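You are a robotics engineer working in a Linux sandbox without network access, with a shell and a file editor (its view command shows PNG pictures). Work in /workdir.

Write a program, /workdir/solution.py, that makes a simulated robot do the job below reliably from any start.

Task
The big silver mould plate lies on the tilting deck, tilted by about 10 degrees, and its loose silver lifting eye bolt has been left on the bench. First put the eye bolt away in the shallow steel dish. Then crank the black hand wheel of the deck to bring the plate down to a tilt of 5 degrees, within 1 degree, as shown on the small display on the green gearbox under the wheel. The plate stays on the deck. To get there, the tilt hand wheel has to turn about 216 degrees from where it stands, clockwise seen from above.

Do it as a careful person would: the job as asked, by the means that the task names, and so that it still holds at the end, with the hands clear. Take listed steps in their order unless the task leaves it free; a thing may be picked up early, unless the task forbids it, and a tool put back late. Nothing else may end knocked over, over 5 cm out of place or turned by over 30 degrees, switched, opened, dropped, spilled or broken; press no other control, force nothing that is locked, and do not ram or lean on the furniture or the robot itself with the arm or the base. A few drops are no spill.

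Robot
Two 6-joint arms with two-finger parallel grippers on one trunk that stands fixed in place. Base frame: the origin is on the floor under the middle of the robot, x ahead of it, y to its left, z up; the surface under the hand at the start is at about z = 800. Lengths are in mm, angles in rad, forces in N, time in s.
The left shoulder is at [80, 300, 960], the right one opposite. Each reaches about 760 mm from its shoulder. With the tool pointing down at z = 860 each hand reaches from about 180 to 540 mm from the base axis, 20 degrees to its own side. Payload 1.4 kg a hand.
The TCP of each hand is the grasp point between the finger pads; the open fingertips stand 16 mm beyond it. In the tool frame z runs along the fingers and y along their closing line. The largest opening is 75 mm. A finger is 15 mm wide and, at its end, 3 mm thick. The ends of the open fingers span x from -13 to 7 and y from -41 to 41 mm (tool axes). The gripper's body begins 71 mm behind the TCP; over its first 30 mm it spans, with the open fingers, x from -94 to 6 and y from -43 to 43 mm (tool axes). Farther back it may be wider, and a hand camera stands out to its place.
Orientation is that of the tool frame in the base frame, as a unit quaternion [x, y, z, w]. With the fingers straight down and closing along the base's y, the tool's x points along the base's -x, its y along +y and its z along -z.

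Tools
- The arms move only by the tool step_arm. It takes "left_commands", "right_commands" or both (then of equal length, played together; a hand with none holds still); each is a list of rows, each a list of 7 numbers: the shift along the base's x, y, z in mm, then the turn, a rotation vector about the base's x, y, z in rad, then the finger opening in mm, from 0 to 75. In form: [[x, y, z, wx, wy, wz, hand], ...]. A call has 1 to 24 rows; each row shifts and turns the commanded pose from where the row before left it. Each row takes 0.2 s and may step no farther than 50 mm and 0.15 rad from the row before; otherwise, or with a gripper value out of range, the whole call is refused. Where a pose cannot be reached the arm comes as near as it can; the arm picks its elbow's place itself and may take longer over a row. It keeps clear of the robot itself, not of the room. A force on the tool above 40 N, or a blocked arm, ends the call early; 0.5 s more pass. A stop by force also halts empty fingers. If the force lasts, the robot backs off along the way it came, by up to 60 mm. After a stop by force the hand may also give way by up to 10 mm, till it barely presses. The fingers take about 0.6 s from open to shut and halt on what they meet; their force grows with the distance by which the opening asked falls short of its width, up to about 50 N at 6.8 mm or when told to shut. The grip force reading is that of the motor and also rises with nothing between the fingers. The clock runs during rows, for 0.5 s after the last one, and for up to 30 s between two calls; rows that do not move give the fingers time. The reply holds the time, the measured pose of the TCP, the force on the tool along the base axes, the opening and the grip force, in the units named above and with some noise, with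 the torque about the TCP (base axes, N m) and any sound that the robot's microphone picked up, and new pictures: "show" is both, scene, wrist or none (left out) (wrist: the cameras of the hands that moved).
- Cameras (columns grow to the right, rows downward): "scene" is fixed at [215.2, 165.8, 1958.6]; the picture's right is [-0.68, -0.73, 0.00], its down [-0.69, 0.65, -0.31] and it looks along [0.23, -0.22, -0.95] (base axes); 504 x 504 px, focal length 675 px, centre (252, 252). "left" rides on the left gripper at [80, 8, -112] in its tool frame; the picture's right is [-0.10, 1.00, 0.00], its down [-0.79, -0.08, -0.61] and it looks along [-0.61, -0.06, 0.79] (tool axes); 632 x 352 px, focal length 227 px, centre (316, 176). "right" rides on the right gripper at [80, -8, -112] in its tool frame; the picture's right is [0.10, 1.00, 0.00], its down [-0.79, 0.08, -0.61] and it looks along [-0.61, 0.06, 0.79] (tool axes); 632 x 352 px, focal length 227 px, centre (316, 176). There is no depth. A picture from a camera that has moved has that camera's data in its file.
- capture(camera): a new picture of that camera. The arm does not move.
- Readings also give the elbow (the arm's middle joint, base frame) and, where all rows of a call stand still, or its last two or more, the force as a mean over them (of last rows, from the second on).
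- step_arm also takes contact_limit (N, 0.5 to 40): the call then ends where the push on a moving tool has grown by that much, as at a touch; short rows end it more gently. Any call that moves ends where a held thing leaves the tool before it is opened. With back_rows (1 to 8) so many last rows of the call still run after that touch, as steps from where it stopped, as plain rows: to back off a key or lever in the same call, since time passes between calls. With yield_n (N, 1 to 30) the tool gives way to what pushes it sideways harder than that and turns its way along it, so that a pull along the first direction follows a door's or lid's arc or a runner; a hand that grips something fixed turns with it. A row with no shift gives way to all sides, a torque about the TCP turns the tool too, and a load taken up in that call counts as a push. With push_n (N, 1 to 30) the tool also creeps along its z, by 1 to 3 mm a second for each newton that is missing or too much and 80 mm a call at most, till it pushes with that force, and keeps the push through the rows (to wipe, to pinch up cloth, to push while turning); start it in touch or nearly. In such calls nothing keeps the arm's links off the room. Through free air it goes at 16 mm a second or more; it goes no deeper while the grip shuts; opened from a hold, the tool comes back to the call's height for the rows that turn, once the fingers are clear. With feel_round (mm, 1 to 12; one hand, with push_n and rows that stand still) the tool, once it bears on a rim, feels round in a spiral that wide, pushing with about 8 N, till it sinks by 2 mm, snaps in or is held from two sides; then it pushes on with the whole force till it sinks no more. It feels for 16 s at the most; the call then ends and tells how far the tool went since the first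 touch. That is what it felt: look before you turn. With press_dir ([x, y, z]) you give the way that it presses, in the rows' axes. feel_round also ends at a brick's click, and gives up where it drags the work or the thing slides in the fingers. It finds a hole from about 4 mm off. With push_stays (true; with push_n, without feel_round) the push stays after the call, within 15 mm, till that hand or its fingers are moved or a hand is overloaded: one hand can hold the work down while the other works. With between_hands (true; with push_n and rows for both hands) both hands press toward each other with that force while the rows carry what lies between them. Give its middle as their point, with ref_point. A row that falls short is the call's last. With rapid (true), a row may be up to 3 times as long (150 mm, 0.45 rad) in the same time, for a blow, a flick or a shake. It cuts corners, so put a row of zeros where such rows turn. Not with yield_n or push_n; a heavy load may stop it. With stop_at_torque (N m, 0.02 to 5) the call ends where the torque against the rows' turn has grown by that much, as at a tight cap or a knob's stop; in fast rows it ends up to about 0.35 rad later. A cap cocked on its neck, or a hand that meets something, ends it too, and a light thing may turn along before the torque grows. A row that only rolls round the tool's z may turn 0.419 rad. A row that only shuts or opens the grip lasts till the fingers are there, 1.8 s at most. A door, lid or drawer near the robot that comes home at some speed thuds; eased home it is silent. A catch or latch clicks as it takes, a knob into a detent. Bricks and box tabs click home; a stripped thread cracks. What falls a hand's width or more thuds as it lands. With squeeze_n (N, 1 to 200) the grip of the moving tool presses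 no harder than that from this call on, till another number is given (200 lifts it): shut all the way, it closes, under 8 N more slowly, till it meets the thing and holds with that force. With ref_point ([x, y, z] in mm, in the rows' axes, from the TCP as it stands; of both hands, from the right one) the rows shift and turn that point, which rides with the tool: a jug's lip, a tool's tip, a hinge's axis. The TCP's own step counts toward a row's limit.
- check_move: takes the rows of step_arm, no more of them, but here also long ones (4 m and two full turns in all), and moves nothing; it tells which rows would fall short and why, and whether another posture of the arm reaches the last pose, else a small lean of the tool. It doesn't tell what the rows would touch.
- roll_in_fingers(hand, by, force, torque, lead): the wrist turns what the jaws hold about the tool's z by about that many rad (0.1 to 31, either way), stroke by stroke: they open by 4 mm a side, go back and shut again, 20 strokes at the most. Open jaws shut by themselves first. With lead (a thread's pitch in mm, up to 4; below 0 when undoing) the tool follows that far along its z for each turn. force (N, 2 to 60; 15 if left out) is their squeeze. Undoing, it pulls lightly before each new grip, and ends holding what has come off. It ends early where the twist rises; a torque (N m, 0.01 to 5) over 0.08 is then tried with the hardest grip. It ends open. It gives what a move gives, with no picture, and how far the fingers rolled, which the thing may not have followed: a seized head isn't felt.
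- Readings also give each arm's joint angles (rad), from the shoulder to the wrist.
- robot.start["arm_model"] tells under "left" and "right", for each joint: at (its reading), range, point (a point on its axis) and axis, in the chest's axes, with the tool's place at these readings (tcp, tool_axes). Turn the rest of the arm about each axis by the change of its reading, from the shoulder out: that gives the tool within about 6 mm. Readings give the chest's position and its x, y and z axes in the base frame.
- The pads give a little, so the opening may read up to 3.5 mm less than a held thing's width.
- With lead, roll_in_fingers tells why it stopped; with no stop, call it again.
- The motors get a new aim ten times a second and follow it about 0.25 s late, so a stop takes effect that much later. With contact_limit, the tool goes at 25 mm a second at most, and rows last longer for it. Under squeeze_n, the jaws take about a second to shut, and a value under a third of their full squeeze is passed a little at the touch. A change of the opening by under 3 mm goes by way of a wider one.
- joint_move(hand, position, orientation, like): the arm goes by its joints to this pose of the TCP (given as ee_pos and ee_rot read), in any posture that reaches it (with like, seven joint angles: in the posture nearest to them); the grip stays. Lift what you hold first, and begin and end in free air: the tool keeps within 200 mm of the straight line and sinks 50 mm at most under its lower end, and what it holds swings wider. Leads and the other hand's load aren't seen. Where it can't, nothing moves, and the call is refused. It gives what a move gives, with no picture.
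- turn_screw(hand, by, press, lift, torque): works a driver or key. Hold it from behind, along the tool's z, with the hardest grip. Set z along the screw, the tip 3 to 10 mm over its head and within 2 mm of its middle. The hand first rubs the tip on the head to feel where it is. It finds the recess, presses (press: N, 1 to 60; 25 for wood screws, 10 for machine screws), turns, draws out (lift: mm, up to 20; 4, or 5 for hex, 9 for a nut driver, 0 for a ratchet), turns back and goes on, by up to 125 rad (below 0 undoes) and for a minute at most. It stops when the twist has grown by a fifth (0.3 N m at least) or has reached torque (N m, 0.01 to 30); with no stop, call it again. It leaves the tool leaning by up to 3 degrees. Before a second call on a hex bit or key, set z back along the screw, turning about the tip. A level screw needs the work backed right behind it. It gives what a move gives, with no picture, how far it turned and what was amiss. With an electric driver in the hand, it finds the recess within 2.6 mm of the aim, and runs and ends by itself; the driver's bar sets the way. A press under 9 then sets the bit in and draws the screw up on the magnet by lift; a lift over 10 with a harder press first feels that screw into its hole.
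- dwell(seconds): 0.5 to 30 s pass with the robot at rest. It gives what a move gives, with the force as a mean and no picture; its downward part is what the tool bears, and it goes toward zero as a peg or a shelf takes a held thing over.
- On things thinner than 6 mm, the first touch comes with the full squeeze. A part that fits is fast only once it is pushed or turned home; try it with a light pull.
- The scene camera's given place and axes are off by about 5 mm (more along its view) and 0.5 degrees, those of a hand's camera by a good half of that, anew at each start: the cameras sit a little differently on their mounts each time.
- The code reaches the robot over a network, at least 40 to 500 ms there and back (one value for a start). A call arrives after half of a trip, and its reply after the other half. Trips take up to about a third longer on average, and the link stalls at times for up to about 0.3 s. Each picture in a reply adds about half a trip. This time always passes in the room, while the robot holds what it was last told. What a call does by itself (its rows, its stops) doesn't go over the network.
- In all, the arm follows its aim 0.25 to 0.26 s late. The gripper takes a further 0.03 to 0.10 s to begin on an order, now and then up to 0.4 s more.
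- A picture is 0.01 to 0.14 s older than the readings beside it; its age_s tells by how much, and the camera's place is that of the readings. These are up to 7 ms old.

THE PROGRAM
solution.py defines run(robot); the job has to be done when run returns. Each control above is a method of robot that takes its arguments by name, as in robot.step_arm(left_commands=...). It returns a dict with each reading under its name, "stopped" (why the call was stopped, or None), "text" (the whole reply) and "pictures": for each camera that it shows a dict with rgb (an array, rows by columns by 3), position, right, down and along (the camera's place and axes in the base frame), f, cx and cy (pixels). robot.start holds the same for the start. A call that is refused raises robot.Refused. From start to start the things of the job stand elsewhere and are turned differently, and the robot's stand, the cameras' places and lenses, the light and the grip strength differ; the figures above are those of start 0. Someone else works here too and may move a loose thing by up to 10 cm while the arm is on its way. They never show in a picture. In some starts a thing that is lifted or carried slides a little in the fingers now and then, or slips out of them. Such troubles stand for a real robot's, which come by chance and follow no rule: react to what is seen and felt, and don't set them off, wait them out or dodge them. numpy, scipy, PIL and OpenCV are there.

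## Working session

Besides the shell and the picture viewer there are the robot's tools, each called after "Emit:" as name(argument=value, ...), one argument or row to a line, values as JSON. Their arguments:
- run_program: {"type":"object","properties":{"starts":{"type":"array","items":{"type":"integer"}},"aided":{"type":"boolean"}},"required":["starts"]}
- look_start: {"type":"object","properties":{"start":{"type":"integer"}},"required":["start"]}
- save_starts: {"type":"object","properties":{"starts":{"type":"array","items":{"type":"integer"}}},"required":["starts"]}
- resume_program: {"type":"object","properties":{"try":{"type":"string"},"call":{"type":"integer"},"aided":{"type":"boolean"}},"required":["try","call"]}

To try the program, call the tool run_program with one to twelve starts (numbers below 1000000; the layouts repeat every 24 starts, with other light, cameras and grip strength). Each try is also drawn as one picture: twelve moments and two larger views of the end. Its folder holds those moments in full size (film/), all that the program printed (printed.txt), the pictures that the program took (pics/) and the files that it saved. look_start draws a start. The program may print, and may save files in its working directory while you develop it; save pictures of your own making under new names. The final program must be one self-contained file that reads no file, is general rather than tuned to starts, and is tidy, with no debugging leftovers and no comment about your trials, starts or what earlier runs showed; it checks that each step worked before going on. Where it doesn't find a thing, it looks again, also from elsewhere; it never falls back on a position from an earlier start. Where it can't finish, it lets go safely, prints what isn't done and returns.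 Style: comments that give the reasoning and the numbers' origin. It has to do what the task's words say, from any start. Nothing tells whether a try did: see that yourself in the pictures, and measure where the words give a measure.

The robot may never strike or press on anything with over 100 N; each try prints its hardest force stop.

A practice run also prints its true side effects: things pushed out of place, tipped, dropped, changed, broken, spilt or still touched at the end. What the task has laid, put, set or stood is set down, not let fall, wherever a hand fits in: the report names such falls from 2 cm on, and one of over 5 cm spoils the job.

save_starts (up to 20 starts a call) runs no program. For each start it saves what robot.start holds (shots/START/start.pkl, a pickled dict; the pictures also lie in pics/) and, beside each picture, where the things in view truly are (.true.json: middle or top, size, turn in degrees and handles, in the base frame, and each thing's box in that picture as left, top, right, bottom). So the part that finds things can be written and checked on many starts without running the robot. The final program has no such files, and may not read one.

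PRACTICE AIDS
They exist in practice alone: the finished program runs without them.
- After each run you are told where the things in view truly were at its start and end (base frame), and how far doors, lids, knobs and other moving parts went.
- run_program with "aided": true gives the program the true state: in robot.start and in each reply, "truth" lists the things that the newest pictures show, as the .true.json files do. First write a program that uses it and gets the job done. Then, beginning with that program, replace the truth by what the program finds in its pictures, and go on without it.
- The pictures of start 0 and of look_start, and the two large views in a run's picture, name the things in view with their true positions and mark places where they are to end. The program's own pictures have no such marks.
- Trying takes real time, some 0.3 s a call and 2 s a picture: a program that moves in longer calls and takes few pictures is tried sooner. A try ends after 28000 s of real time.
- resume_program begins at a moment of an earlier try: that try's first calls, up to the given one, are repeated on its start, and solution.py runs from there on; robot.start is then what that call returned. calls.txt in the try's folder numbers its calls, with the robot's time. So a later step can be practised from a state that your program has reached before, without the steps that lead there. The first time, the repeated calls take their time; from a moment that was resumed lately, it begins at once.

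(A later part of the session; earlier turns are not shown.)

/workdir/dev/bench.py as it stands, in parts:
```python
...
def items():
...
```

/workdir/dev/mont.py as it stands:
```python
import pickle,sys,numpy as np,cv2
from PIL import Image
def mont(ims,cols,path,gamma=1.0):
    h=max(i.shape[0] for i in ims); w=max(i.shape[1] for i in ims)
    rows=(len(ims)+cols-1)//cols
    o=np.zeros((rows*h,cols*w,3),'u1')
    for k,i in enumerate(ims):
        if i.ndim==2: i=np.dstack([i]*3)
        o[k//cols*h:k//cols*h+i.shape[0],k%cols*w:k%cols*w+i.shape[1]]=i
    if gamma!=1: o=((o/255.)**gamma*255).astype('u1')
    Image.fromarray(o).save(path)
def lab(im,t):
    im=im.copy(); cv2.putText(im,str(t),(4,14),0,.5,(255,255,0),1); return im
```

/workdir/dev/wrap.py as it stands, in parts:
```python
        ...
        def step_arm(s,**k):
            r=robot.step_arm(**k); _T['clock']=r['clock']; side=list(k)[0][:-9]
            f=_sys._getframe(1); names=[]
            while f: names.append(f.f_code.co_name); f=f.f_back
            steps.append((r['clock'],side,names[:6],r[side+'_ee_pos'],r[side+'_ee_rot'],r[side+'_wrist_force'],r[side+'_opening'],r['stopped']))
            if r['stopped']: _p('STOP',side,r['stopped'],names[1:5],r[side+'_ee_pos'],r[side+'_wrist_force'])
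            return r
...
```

```bash
cd /workdir && cat runs/019_start0/trace.txt | cut -c1-220; echo; grep -n -B6 -A8 STOP runs/019_start13/trace.txt | cut -c1-220
```

```text
   3.1     find_wheel scene ([ 547.5   67.  1028. ] [ 550.5    8.  1087. ]) score () true (455.70)
   3.1     find_dish scene [ 589.5 -232.   800. ] score (0.58) true ((587.00 -233.00 821.00))
   3.1     find_bolt scene ([333. -76. 805.] 4.82) score (0.79) true ((334.00 -109.00 804.00) -83.00)
   3.1 plan_grasp [ 337.3 -116.8  800.     1.7    0.3] 
   8.2     find_bolt hand ([324.7 -88.  805. ] 4.85) score (0.89) true ((334.00 -109.00 804.00) -83.00)
  10.3     find_bolt hand ([ 283.  -118.2  805. ] 4.05) score (0.67) true ((269.00 -136.00 804.00) -126.00)
  10.3 plan_grasp [ 257.7 -150.5  800.     0.9    0.2] 
  13.8     find_bolt hand ([ 278.2 -123.1  805. ] 4.12) score (0.86) true ((269.00 -136.00 804.00) -126.00)
  16.0     find_bolt hand ([ 279.7 -125.1  805. ] 4.08) score (0.71) true ((269.00 -136.00 804.00) -126.00)
  21.7 touch_down True ([ 256.1 -158.2  799.1] [ 0.  -1.5  8.4])
  21.7     find_bolt hand ([ 281.1 -126.2  804.1] 4.08) score (0.63) true ((269.00 -136.00 804.00) -126.00)
  23.2 pick True (6.30 [ 249.6 -152.5  798.8])
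  25.9 STOP right stopped in row 1 (right hand): the held thing left the tool; the commanded pose is now the measured one ['move', 'shift', 'settle', 'carry'] [249.7, -159.4, 875.6] [-0.5, 0.1, 1.1]
  25.9 carry False ([ 581.6 -242.6  862.8    0.9    0.4] [ 252.6 -155.2  860.3] 0.20)
  31.0     find_dish scene [ 589.5 -230.5  800. ] score (0.58) true ((587.00 -233.00 821.00))
  31.0     find_bolt scene ([ 271. -121.  805.] 3.94) score (0.91) true ((251.00 -148.00 804.00) -134.00)
  31.0 plan_grasp [ 242.5 -150.5  800.     0.8    0.2] 
  34.5     find_bolt hand ([ 263.2 -137.   805. ] 3.98) score (0.87) true ((251.00 -148.00 804.00) -134.00)
  35.8     find_bolt hand ([ 264.2 -139.4  805. ] 3.94) score (0.70) true ((251.00 -148.00 804.00) -134.00)
  40.5 touch_down True ([ 235.8 -168.4  799.3] [-0.1 -0.3  5.7])
  40.5     find_bolt hand ([ 266.8 -139.4  804.3] 3.91) score (0.61) true ((251.00 -148.00 804.00) -134.00)
  42.0 pick True (6.40 [ 233.  -164.7  798.7])
  44.5 STOP right stopped in row 1 (right hand): the held thing left the tool; the commanded pose is now the measured one ['move', 'shift', 'settle', 'carry'] [228.6, -171.7, 873.5] [1.1, 0.7, 0.5]
  44.5 carry False ([ 576.4 -238.2  862.7    0.5    0.4] [ 232.  -168.1  858.2] 0.00)
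  49.4     find_dish scene [ 589.5 -232.   800. ] score (0.58) true ((587.00 -233.00 821.00))
  49.4     find_bolt scene ([ 257. -128.  805.] 3.98) score (0.93) true ((238.00 -156.00 804.00) -132.00)
  49.4 plan_grasp [ 229.6 -158.5  800.     0.8    0.2] 
  52.9     find_bolt hand ([ 249.8 -144.3  805. ] 4.01) score (0.87) true ((238.00 -156.00 804.00) -132.00)
  54.3     find_bolt hand ([ 249.5 -147.4  805. ] 3.98) score (0.70) true ((238.00 -156.00 804.00) -132.00)
  59.2 touch_down True ([ 222.4 -178.6  799.5] [-1.  -0.6  6.1])
  59.2     find_bolt hand ([ 252.4 -147.6  804.5] 3.94) score (0.62) true ((238.00 -156.00 804.00) -132.00)
  60.8 pick True (6.50 [ 217.8 -173.7  799.1])
  70.2 carry True ([ 575.6 -240.1  863.1    0.5    0.4] [ 571.7 -240.4  863.9] 6.50)
  70.2     find_dish hand [ 588.  -230.5  800. ] score (0.48) true ((587.00 -233.00 821.00))
  84.3 touch_down True ([ 577.9 -240.8  811.9] [-3.5 -0.7  2.6])
  90.0     find_dish scene [ 591.  -230.5  800. ] score (0.57) true ((587.00 -233.00 821.00))
  90.0     find_bolt scene ([ 624. -213.  805.] 3.63) score (0.94) true ((597.00 -225.00 818.00) -150.00)
  93.6     read_display hand 9.50 score ((0.84 0.94 0.19) (0.84 0.93 0.14)) true (455.70)
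  93.6 plan_stroke (left [ 569.    11.  1055.9    0.2    1.1] -1.45) 
  97.2     find_handle hand [ 556.2    9.5 1079. ] score (0.98) true 
  99.8     find_handle hand [ 556.1   10.2 1079. ] score (0.96) true 
 104.3 take_handle [ 556.1   10.2 1079. ] 21.70
 110.3 stroke -1.35 (-1.45 8.00 [-4.8  1.5 -0.1])
 113.6     find_wheel scene ([ 547.5   67.  1028. ] [ 488.    54.5 1087. ]) score () true (372.60)
 113.6 measure_turn -1.41 
 113.6 plan_stroke (left [ 508.8   56.3 1058.8    0.1    1.3] -1.03) 
 118.3     find_handle hand [ 494.6   56.3 1075.9] score (0.97) true 
 121.2     find_handle hand [ 490.1   55.5 1075.5] score (0.94) true 
 126.0 take_handle [ 490.1   55.5 1075.5] 22.00
 130.7 stroke -1.00 (-1.03 8.00 [-4.1  0.9 -0.2])
 133.6     find_wheel scene ([ 547.5   66.5 1028. ] [ 504.  108. 1087.]) score () true (316.20)
 133.6 measure_turn -0.97 
 133.6 plan_stroke (left [ 521.9  114.8 1055.9    0.3    1.1] -1.11) 
 137.9     find_handle hand [ 509.6  110.9 1079.1] score (0.97) true 
 141.4     find_handle hand [ 504.9  110.8 1077.1] score (0.96) true 
 146.2 take_handle [ 504.9  110.8 1077.1] 21.80
 151.2 stroke -1.11 (-1.11 8.00 [-4.8  0.7  0.3])
 154.1     find_wheel scene ([ 547.5   67.  1028. ] [ 563.5  123.  1087. ]) score () true (254.60)
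 154.1 measure_turn -1.09 
 154.1 plan_stroke (left [ 584.   124.  1058.8   -0.     1.3] -0.30) 
 156.9     find_handle hand [ 569.8  124.3 1073.8] score (0.96) true 
 160.5     find_handle hand [ 565.5  126.  1074.1] score (0.95) true 
 165.1 take_handle [ 565.5  126.  1074.1] 21.20
 168.1 stroke -0.27 (-0.30 8.00 [ 1.8 -2.   0.1])
 171.0     find_wheel scene ([ 547.5   67.  1028. ] [ 577.   117.5 1087. ]) score () true (239.20)
 171.0 measure_turn -0.25 
 173.4     read_display hand 5.00 score ((0.83 0.92 0.12) (0.83 0.94 0.20)) true (239.20)
 177.1     find_dish scene [ 591.  -230.5  800. ] score (0.57) true ((587.00 -233.00 821.00))
 177.1     find_bolt scene ([ 624. -213.  805.] 3.63) score (0.94) true ((597.00 -225.00 818.00) -150.00)

4-   3.4 plan_grasp [ 360.8 -212.2  800.     1.1    0.3] 
5-   8.1     find_bolt hand ([ 366.7 -161.6  805. ] 4.22) score (0.94) true ((354.00 -190.00 804.00) -119.00)
6-  10.7     find_bolt hand ([ 367.9 -163.   805. ] 4.19) score (0.79) true ((354.00 -190.00 804.00) -119.00)
7-  17.6 touch_down True ([ 347.4 -198.1  802.3] [ 0.6 -1.   4.1])
8-  17.6     find_bolt hand ([ 366.4 -166.1  807.3] 4.19) score (0.67) true ((354.00 -190.00 804.00) -119.00)
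9-  19.7 pick True (6.50 [ 345.  -196.3  802.1])
10:  22.1 STOP right stopped in row 1 (right hand): the held thing left the tool; the commanded pose is now the measured one ['move', 'shift', 'settle', 'carry'] [339.4, -204.6, 864.4] [1.1, 0.1, 1.3]
11-  22.1 carry False ([ 529.8 -308.4  857.1    0.8    0.4] [ 342.9 -198.1  850.1] 0.20)
12-  27.9     find_dish scene [ 537. -301.  800.] score (0.57) true ((520.00 -290.00 821.00))
13-  27.9     find_bolt scene ([ 370. -184.  805.] 4.12) score (0.91) true ((342.00 -197.00 804.00) -124.00)
14-  27.9 plan_grasp [ 347.1 -218.   800.     1.     0.3] 
15-  32.0     find_bolt hand ([ 357.1 -171.   805. ] 4.12) score (0.93) true ((342.00 -197.00 804.00) -124.00)
16-  35.6     find_bolt hand ([ 357.5 -172.9  805. ] 4.12) score (0.78) true ((342.00 -197.00 804.00) -124.00)
17-  42.4 touch_down True ([ 334.3 -207.6  802.1] [-2.5 -0.3  6.3])
18-  42.4     find_bolt hand ([ 356.3 -177.6  807.1] 4.12) score (0.68) true ((342.00 -197.00 804.00) -124.00)
```

View /workdir/runs/019_start0/film.png

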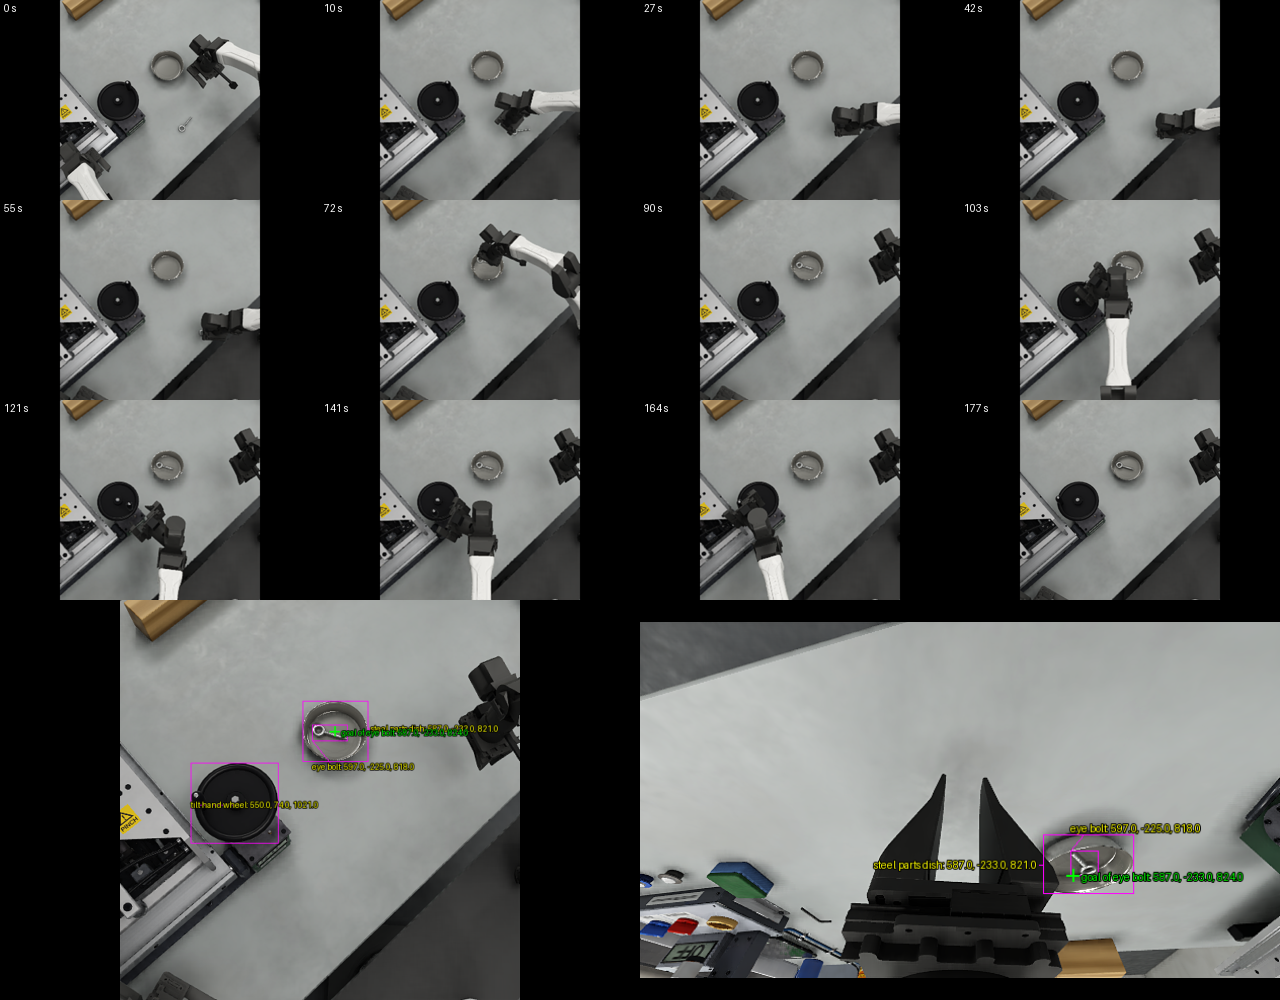

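```bash
cd /workdir && cat > dev/g1.py <<'E'
import sys,pickle,glob; sys.path.insert(0,'dev')
from mont import *
from scipy.spatial.transform import Rotation as R
np.set_printoptions(precision=1,suppress=True,linewidth=170)
ims=[]
for d in sorted(glob.glob(sys.argv[1])):
    L=pickle.load(open(d+'/log.pkl','rb'))
    for tag,r,loc in L[1:]:
        if tag=='place' or (tag=='pick' and loc.get('height')==0):
            (c,p),=r['pictures'].items()
            if c=='scene': continue
            t=[x for x in r.get('truth',[]) if x['name']=='eye bolt']
            print(d[5:],tag,round(r['clock'],1),np.array(r['right_ee_pos']),r['right_opening'],r['right_grip_force'],t and (t[0]['centre'],t[0].get('size')))
            ims.append(lab(p['rgb'][60:260,216:416].copy(),f'{d[14:]} {tag}'))
mont([cv2.resize(i,None,fx=1.5,fy=1.5) for i in ims[:20]],5,'view/a.png',0.8)
E
python dev/g1.py 'runs/019_*'; python - <<'E'
import pickle,numpy as np
np.set_printoptions(precision=1,suppress=True,linewidth=170)
for s in pickle.load(open('/workdir/runs/019_start0/steps.pkl','rb')):
    if 16<s[0]<27 or 58<s[0]<85: print(s[0],s[2][1:4],np.array(s[3]),np.array(s[5]),s[6],s[7] and s[7][:30])
E
```

```text
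17.1 ['move', 'pick', 'f'] [ 252.2 -162.7  827.2] [-1.2 -1.6  1.5] 35.9 None
17.9 ['move', 'shift', 'touch_down'] [ 253.5 -162.1  824. ] [ 0.3 -0.1  2.5] 35.9 None
18.6 ['move', 'shift', 'touch_down'] [ 252.3 -163.   819.8] [1.7 1.4 2.3] 35.9 None
19.4 ['move', 'shift', 'touch_down'] [ 252.6 -162.8  816.1] [ 0.6 -0.1  2.2] 35.9 None
20.1 ['move', 'shift', 'touch_down'] [ 253.  -162.4  814.4] [-0.5  0.1  6. ] 35.8 None
20.9 ['move', 'shift', 'touch_down'] [ 253.1 -162.4  814.4] [-1.3 -1.6  9.7] 35.8 None
21.7 ['move', 'shift', 'touch_down'] [ 253.  -162.4  814.4] [ 0.  -1.5  8.4] 36.0 None
23.2 ['set_grip', 'pick', 'f'] [ 247.  -157.1  814. ] [-4.2 -0.1  7.5] 6.3 None
24.9 ['move', 'shift', 'carry'] [ 248.8 -163.3  867.5] [-0.1  0.4 -3.6] 0.2 None
25.9 ['move', 'shift', 'settle'] [ 249.7 -159.4  875.6] [-0.5  0.1  1.1] 0.2 stopped in row 1 (right hand):
58.4 ['move', 'shift', 'touch_down'] [ 218.9 -182.4  814.8] [-2.3 -2.1 10.1] 36.0 None
59.2 ['move', 'shift', 'touch_down'] [ 218.9 -182.4  814.8] [-1.  -0.6  6.1] 36.0 None
60.8 ['set_grip', 'pick', 'f'] [ 214.6 -177.8  814.4] [-2.6 -0.8  4.1] 6.5 None
62.4 ['move', 'shift', 'carry'] [ 213.5 -183.9  871.5] [-1.  -0.1 -3. ] 6.5 None
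63.1 ['move', 'shift', 'settle'] [ 215.6 -179.3  878.6] [-0.5 -3.7 -3.7] 6.5 None
64.3 ['move', 'carry', 'f'] [ 269.2 -193.8  878.1] [-6.4 -1.2 -2.1] 6.5 None
65.5 ['move', 'carry', 'f'] [ 328.6 -203.8  878.6] [-6.4 -0.4 -1.1] 6.5 None
66.6 ['move', 'carry', 'f'] [ 388.3 -212.6  879.6] [-6.7 -0.6 -1.1] 6.5 None
67.8 ['move', 'carry', 'f'] [ 447.8 -223.2  877.9] [-9.1 -0.3 -1.7] 6.5 None
69.0 ['move', 'carry', 'f'] [ 507.2 -233.7  878.5] [-10.2   0.6  -2.3] 6.5 None
70.2 ['move', 'carry', 'f'] [ 565.4 -244.1  878.3] [-12.7  -0.7  -2.4] 6.5 None
71.3 ['move', 'shift', 'touch_down'] [ 565.8 -244.6  875.9] [-8.2  0.6 -0.7] 6.5 None
72.0 ['move', 'shift', 'touch_down'] [ 567.9 -244.2  875.1] [-0.9  0.5  1.2] 6.5 None
72.8 ['move', 'shift', 'touch_down'] [ 567.4 -244.1  870.4] [ 1.4 -0.1  1.7] 6.5 None
73.5 ['move', 'shift', 'touch_down'] [ 568.4 -244.   866.6] [-0.4 -0.7  0.8] 6.5 None
74.3 ['move', 'shift', 'touch_down'] [ 568.  -244.3  862.8] [-3.6 -0.6  1.1] 6.5 None
75.1 ['move', 'shift', 'touch_down'] [ 568.1 -244.7  858.5] [-0.7  0.2  0.7] 6.5 None
75.8 ['move', 'shift', 'touch_down'] [ 568.  -244.7  854.2] [-2.2  0.9  0.9] 6.5 None
76.6 ['move', 'shift', 'touch_down'] [ 569.3 -244.4  851.1] [ 5.2 -0.1  1.8] 6.5 None
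77.3 ['move', 'shift', 'touch_down'] [ 568.2 -244.8  846.5] [0.  0.  0.8] 6.5 None
78.2 ['move', 'shift', 'touch_down'] [ 568.3 -244.8  841.6] [-2.6  0.4  0.5] 6.5 None
78.9 ['move', 'shift', 'touch_down'] [ 568.4 -244.8  838.5] [ 0.3 -0.2  0.4] 6.5 None
79.7 ['move', 'shift', 'touch_down'] [ 568.7 -244.6  834.9] [0.2 0.8 1.7] 6.5 None
80.5 ['move', 'shift', 'touch_down'] [ 568.8 -244.6  830.5] [-0.1  0.3  0.4] 6.5 None
81.3 ['move', 'shift', 'touch_down'] [ 569.  -244.6  826.7] [-0.3  0.5  1. ] 6.5 None
82.0 ['move', 'shift', 'touch_down'] [ 570.5 -244.5  826.4] [-0.1  0.2  2.4] 6.5 None
82.8 ['move', 'shift', 'touch_down'] [ 571.  -244.8  826.2] [7.9 0.8 4.3] 6.5 None
83.5 ['move', 'shift', 'touch_down'] [ 571.  -244.6  825.8] [0.4 0.3 5.8] 6.5 None
84.3 ['move', 'shift', 'touch_down'] [ 571.3 -244.5  826.1] [-3.5 -0.7  2.6] 6.5 NoneTraceback (most recent call last):
  File "/workdir/dev/g1.py", line 13, in <module>
    print(d[5:],tag,round(r['clock'],1),np.array(r['right_ee_pos']),r['right_opening'],r['right_grip_force'],t and (t[0]['centre'],t[0].get('size')))
                          ~^^^^^^^^^
KeyError: 'clock'
```

View /workdir/view/a.png

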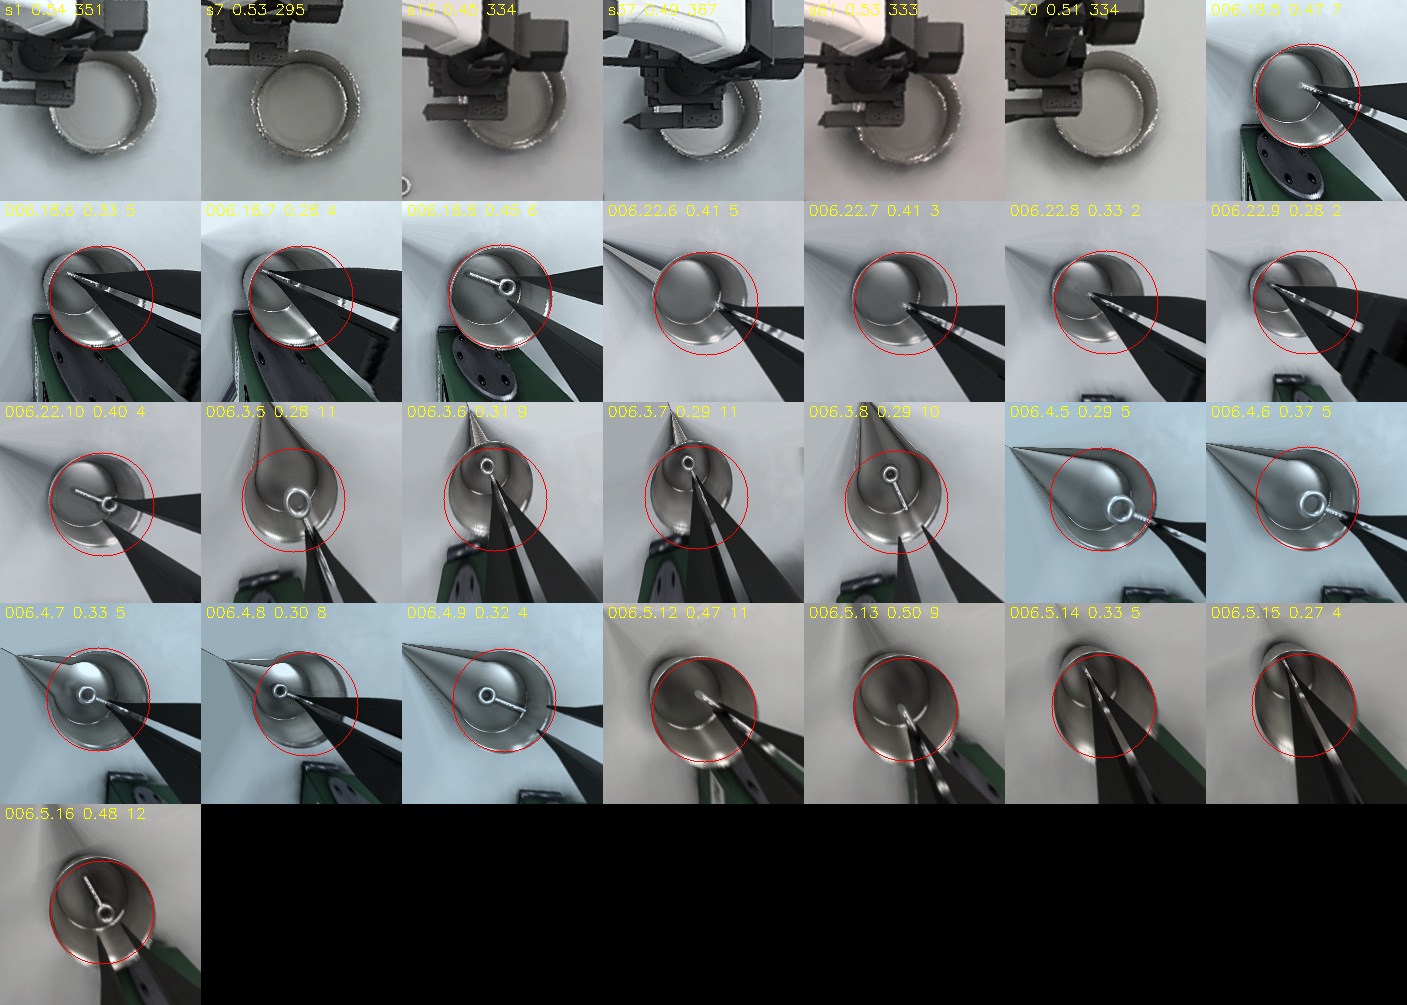

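```bash
cd /workdir && sed -i "s/round(r\['clock'\],1),np.array(r\['right_ee_pos'\]),r\['right_opening'\],r\['right_grip_force'\],/np.array(p['position']),/" dev/g1.py && python dev/g1.py 'runs/019_*'; ls runs/019_start0/film; grep -n "" runs/019_start0/calls.txt | sed -n 14,36p | cut -c1-200
```

```text
019_start0 pick [ 199.7 -248.1  907.1] ([269.0, -136.0, 804.0], [85.0, 32.0, 8.0])
019_start0 pick [ 167.4 -249.5  907.8] ([251.0, -148.0, 804.0], [85.0, 32.0, 8.0])
019_start0 pick [ 156.8 -262.6  907.1] ([238.0, -156.0, 804.0], [85.0, 32.0, 8.0])
019_start0 place [ 471.1 -308.   955. ] ([590.0, -225.0, 876.0], [85.0, 32.0, 8.0])
019_start13 pick [ 294.6 -307.   892.9] ([354.0, -190.0, 804.0], [85.0, 32.0, 8.0])
019_start13 pick [ 273.5 -312.   892.8] ([342.0, -197.0, 804.0], [85.0, 32.0, 8.0])
019_start13 place [ 448.9 -399.7  948.7] ([535.0, -298.0, 860.0], [85.0, 32.0, 8.0])
019_start13 place [ 443.8 -388.1  946.5] ([525.0, -286.0, 856.0], [85.0, 32.0, 8.0])
019_start17 pick [442.6 -69.  895.1] ([385.0, 49.0, 804.0], [85.0, 32.0, 8.0])
019_start17 place [ 424.1 -249.2  950.8] ([401.0, -119.0, 861.0], [85.0, 32.0, 8.0])
019_start17 place [ 417.5 -260.   950.7] ([396.0, -129.0, 861.0], [85.0, 32.0, 8.0])
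019_start6 pick [164.2 -31.  902.9] ([282.0, -63.0, 804.0], [85.0, 32.0, 8.0])
019_start6 pick [158.1 -33.2 916.3] ([282.0, -63.0, 804.0], [85.0, 32.0, 8.0])
019_start6 pick [149.7 -33.8 903.5] ([282.0, -63.0, 804.0], [85.0, 32.0, 8.0])
019_start6 place [323.6 -89.7 957.4] ([446.0, -77.0, 860.0], [85.0, 32.0, 8.0])
019_start6 place [314.5 -74.1 955.8] ([436.0, -58.0, 857.0], [85.0, 32.0, 8.0])
00_0s.png
01_10s.png
02_27s.png
03_42s.png
04_55s.png
05_72s.png
06_90s.png
07_103s.png
08_121s.png
09_141s.png
10_164s.png
11_177s.png
14:14 16.0 s step_arm
15:15 16.1 s capture
16:16 17.1 s step_arm
17:17 17.9 s step_arm
18:18 18.6 s step_arm
19:19 19.4 s step_arm
20:20 20.1 s step_arm
21:21 20.9 s step_arm
22:22 21.7 s step_arm
23:23 21.7 s capture
24:24 23.2 s step_arm
25:25 24.9 s step_arm
26:26 25.9 s step_arm
27:27 27.2 s step_arm
28:28 28.2 s step_arm
29:29 31.0 s step_arm
30:30 31.0 s capture
31:31 34.5 s step_arm
32:32 34.5 s capture
33:33 35.8 s step_arm
34:34 35.8 s capture
35:35 36.7 s step_arm
36:36 37.5 s step_arm
```

View /workdir/view/a.png

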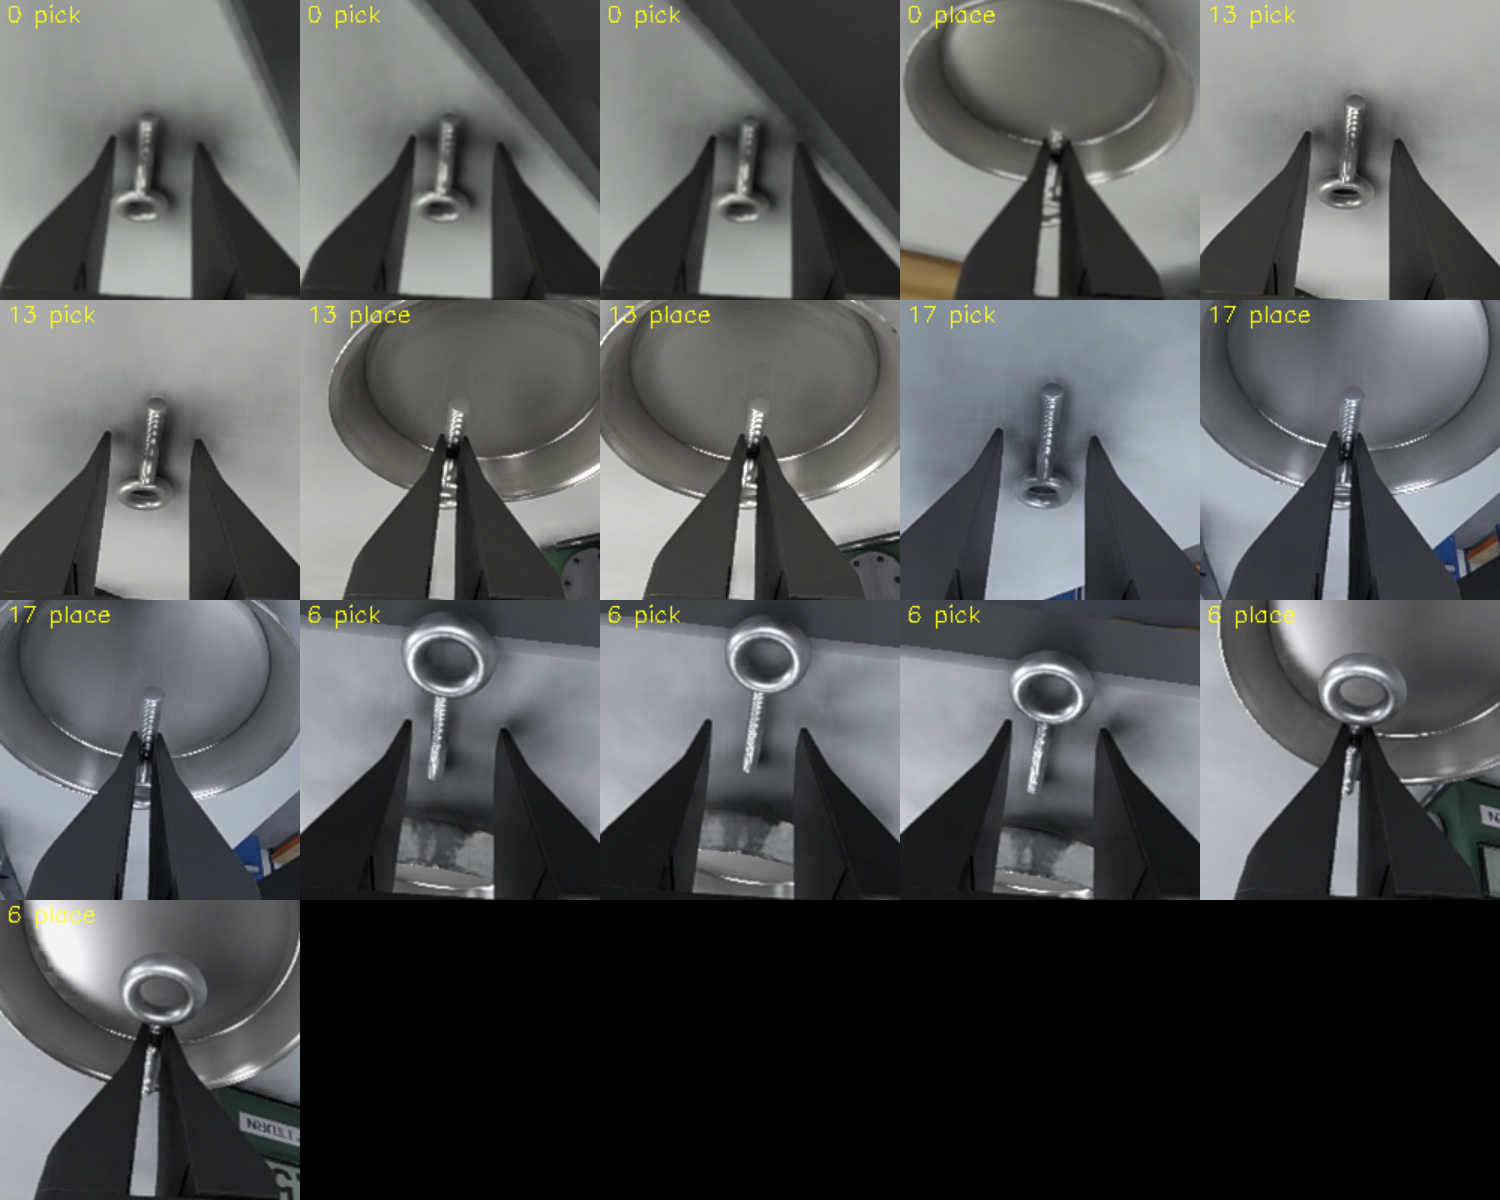

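```bash
cd /workdir && cat > solution.py <<'E'
import numpy as np, pickle
def run(robot):
    L=[]
    def show(r):
        t=[x for x in r.get('truth',[]) if x['name']=='eye bolt']
        print(round(r['clock'],1),r['right_ee_pos'],r['right_opening'],r['right_grip_force'],r['stopped'],t and t[0]); L.append(r['pictures']['right']['rgb'])
    show(robot.step_arm(right_commands=[[0,0,0,0,0,0,0]]*3,show='wrist'))
    for k in range(9):
        show(robot.step_arm(right_commands=[[0,0,8,0,0,0,0]],show='wrist'))
    pickle.dump(L,open('L.pkl','wb'))
E
```

```text
(no output)
```

Emit:
resume_program(
  try="019_start0",
  call=23,
  aided=true,
)

```text
start 0: the program ran to its end; ended at 31 s after 10 calls; force stops 0; side effects: none; picture: runs/020_start0/film.png
truly, at the start (base frame, mm): eye bolt middle [334.0, -109.0, 804.0], turned -83.0 degrees; steel parts dish middle [587.0, -233.0, 821.0], turned -14.0 degrees; tilt hand wheel middle [546.0, 55.0, 1021.0], turned to 455.7 degrees (shut 0.0, open 2160.0); tilting deck middle [769.0, 530.0, 889.0], turned to 9.5 degrees (shut 0.0, open 45.0)
truly, at the end (base frame, mm): eye bolt middle [260.0, -140.0, 804.0], turned -127.0 degrees; steel parts dish middle [587.0, -233.0, 821.0], turned -14.0 degrees; tilt hand wheel middle [546.0, 55.0, 1021.0], turned to 455.7 degrees (shut 0.0, open 2160.0)
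truly, parts that move: tilt hand wheel turns from 0 (shut) to 2160 (open) degrees: 455.7 at the start, 455.7 to 455.7 on the way, 455.7 at the end; tilting deck turns from 0 (shut) to 45 (open) degrees: 9.5 at the start, 9.5 to 9.5 on the way, 9.5 at the end
23.3 [246.9, -157.0, 813.8] 6.1 49.9 None {'name': 'eye bolt', 'centre': [259.0, -126.0, 804.0], 'size': [85.0, 32.0, 8.0], 'yaw': -127.0, 'tilt': 0, 'foot_top_z': [800.0, 808.0]}
24.1 [248.1, -159.1, 813.9] 6.1 50.1 None {'name': 'eye bolt', 'centre': [261.0, -129.0, 804.0], 'size': [85.0, 32.0, 8.0], 'yaw': -127.0, 'tilt': 0, 'foot_top_z': [800.0, 808.0]}
24.9 [246.7, -164.7, 819.1] 6.1 49.7 None {'name': 'eye bolt', 'centre': [260.0, -135.0, 808.0], 'size': [85.0, 32.0, 8.0], 'yaw': -127.0, 'tilt': 2, 'foot_top_z': [803.0, 813.0]}
25.7 [247.8, -164.3, 827.7] 6.1 49.4 None {'name': 'eye bolt', 'centre': [261.0, -135.0, 817.0], 'size': [85.0, 32.0, 8.0], 'yaw': -127.0, 'tilt': 2, 'foot_top_z': [812.0, 822.0]}
26.5 [248.0, -164.6, 835.4] 6.1 50.1 None {'name': 'eye bolt', 'centre': [261.0, -135.0, 824.0], 'size': [85.0, 32.0, 8.0], 'yaw': -127.0, 'tilt': 2, 'foot_top_z': [819.0, 830.0]}
27.3 [248.0, -164.8, 843.2] 6.1 50.1 None {'name': 'eye bolt', 'centre': [261.0, -136.0, 832.0], 'size': [85.0, 32.0, 8.0], 'yaw': -127.0, 'tilt': 2, 'foot_top_z': [827.0, 838.0]}
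28.1 [248.6, -164.5, 852.0] 7.8 0.3 None {'name': 'eye bolt', 'centre': [261.0, -138.0, 823.0], 'size': [85.0, 32.0, 8.0], 'yaw': -128.0, 'tilt': 29, 'foot_top_z': [798.0, 848.0]}
29.2 [249.6, -163.8, 859.7] 0.0 38.5 stopped in row 1 (right hand): the held thing left the tool; the commanded pose is now the measured one {'name': 'eye bolt', 'centre': [260.0, -140.0, 804.0], 'size': [85.0, 32.0, 8.0], 'yaw': -127.0, 'tilt': 0, 'foot_top_z': [800.0, 808.0]}
30.0 [247.3, -165.4, 864.1] 0.0 39.1 None {'name': 'eye bolt', 'centre': [260.0, -140.0, 804.0], 'size': [85.0, 32.0, 8.0], 'yaw': -127.0, 'tilt': 0, 'foot_top_z': [800.0, 808.0]}
30.8 [248.7, -164.7, 871.9] 0.0 38.2 None {'name': 'eye bolt', 'centre': [260.0, -140.0, 804.0], 'size': [85.0, 32.0, 8.0], 'yaw': -127.0, 'tilt': 0, 'foot_top_z': [800.0, 808.0]}
```

```bash
cd /workdir && python - <<'E'
import pickle,glob,sys; sys.path.insert(0,'dev')
from mont import *
for f in ['runs/019_start0/log.pkl']+glob.glob('runs/016_start10/log.pkl'):
    L=pickle.load(open(f,'rb')); print(f)
    for k,(tag,r,loc) in enumerate(L):
        t={x['name']:x for x in r.get('truth',[])}
        if 'tilting deck' in t or 'mould plate' in t:
            print(k,tag,list(r['pictures']),t.get('tilt hand wheel',{}).get('now'),t.get('tilting deck',{}).get('now'),{a:b for a,b in t.get('mould plate',{}).items() if a in('centre','tilt')})
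L=pickle.load(open('runs/019_start0/log.pkl','rb'))
S=[r['pictures']['scene']['rgb'] for t,r,l in L[1:] if 'scene' in r['pictures']]
D=[r['pictures']['left']['rgb'] for t,r,l in L[1:] if t=='read_tilt']
mont([cv2.resize(S[0][170:504,0:300],None,fx=2,fy=2),cv2.resize(S[-1][170:504,0:300],None,fx=2,fy=2),D[0],D[-1]],2,'view/a.png')
E
```

```text
runs/019_start0/log.pkl
0 start ['scene', 'right', 'left'] 455.7 9.5 {}
runs/016_start10/log.pkl
0 start ['scene', 'right', 'left'] 455.7 9.5 {'centre': [775.0, 484.0, 993.0], 'tilt': 9}
```

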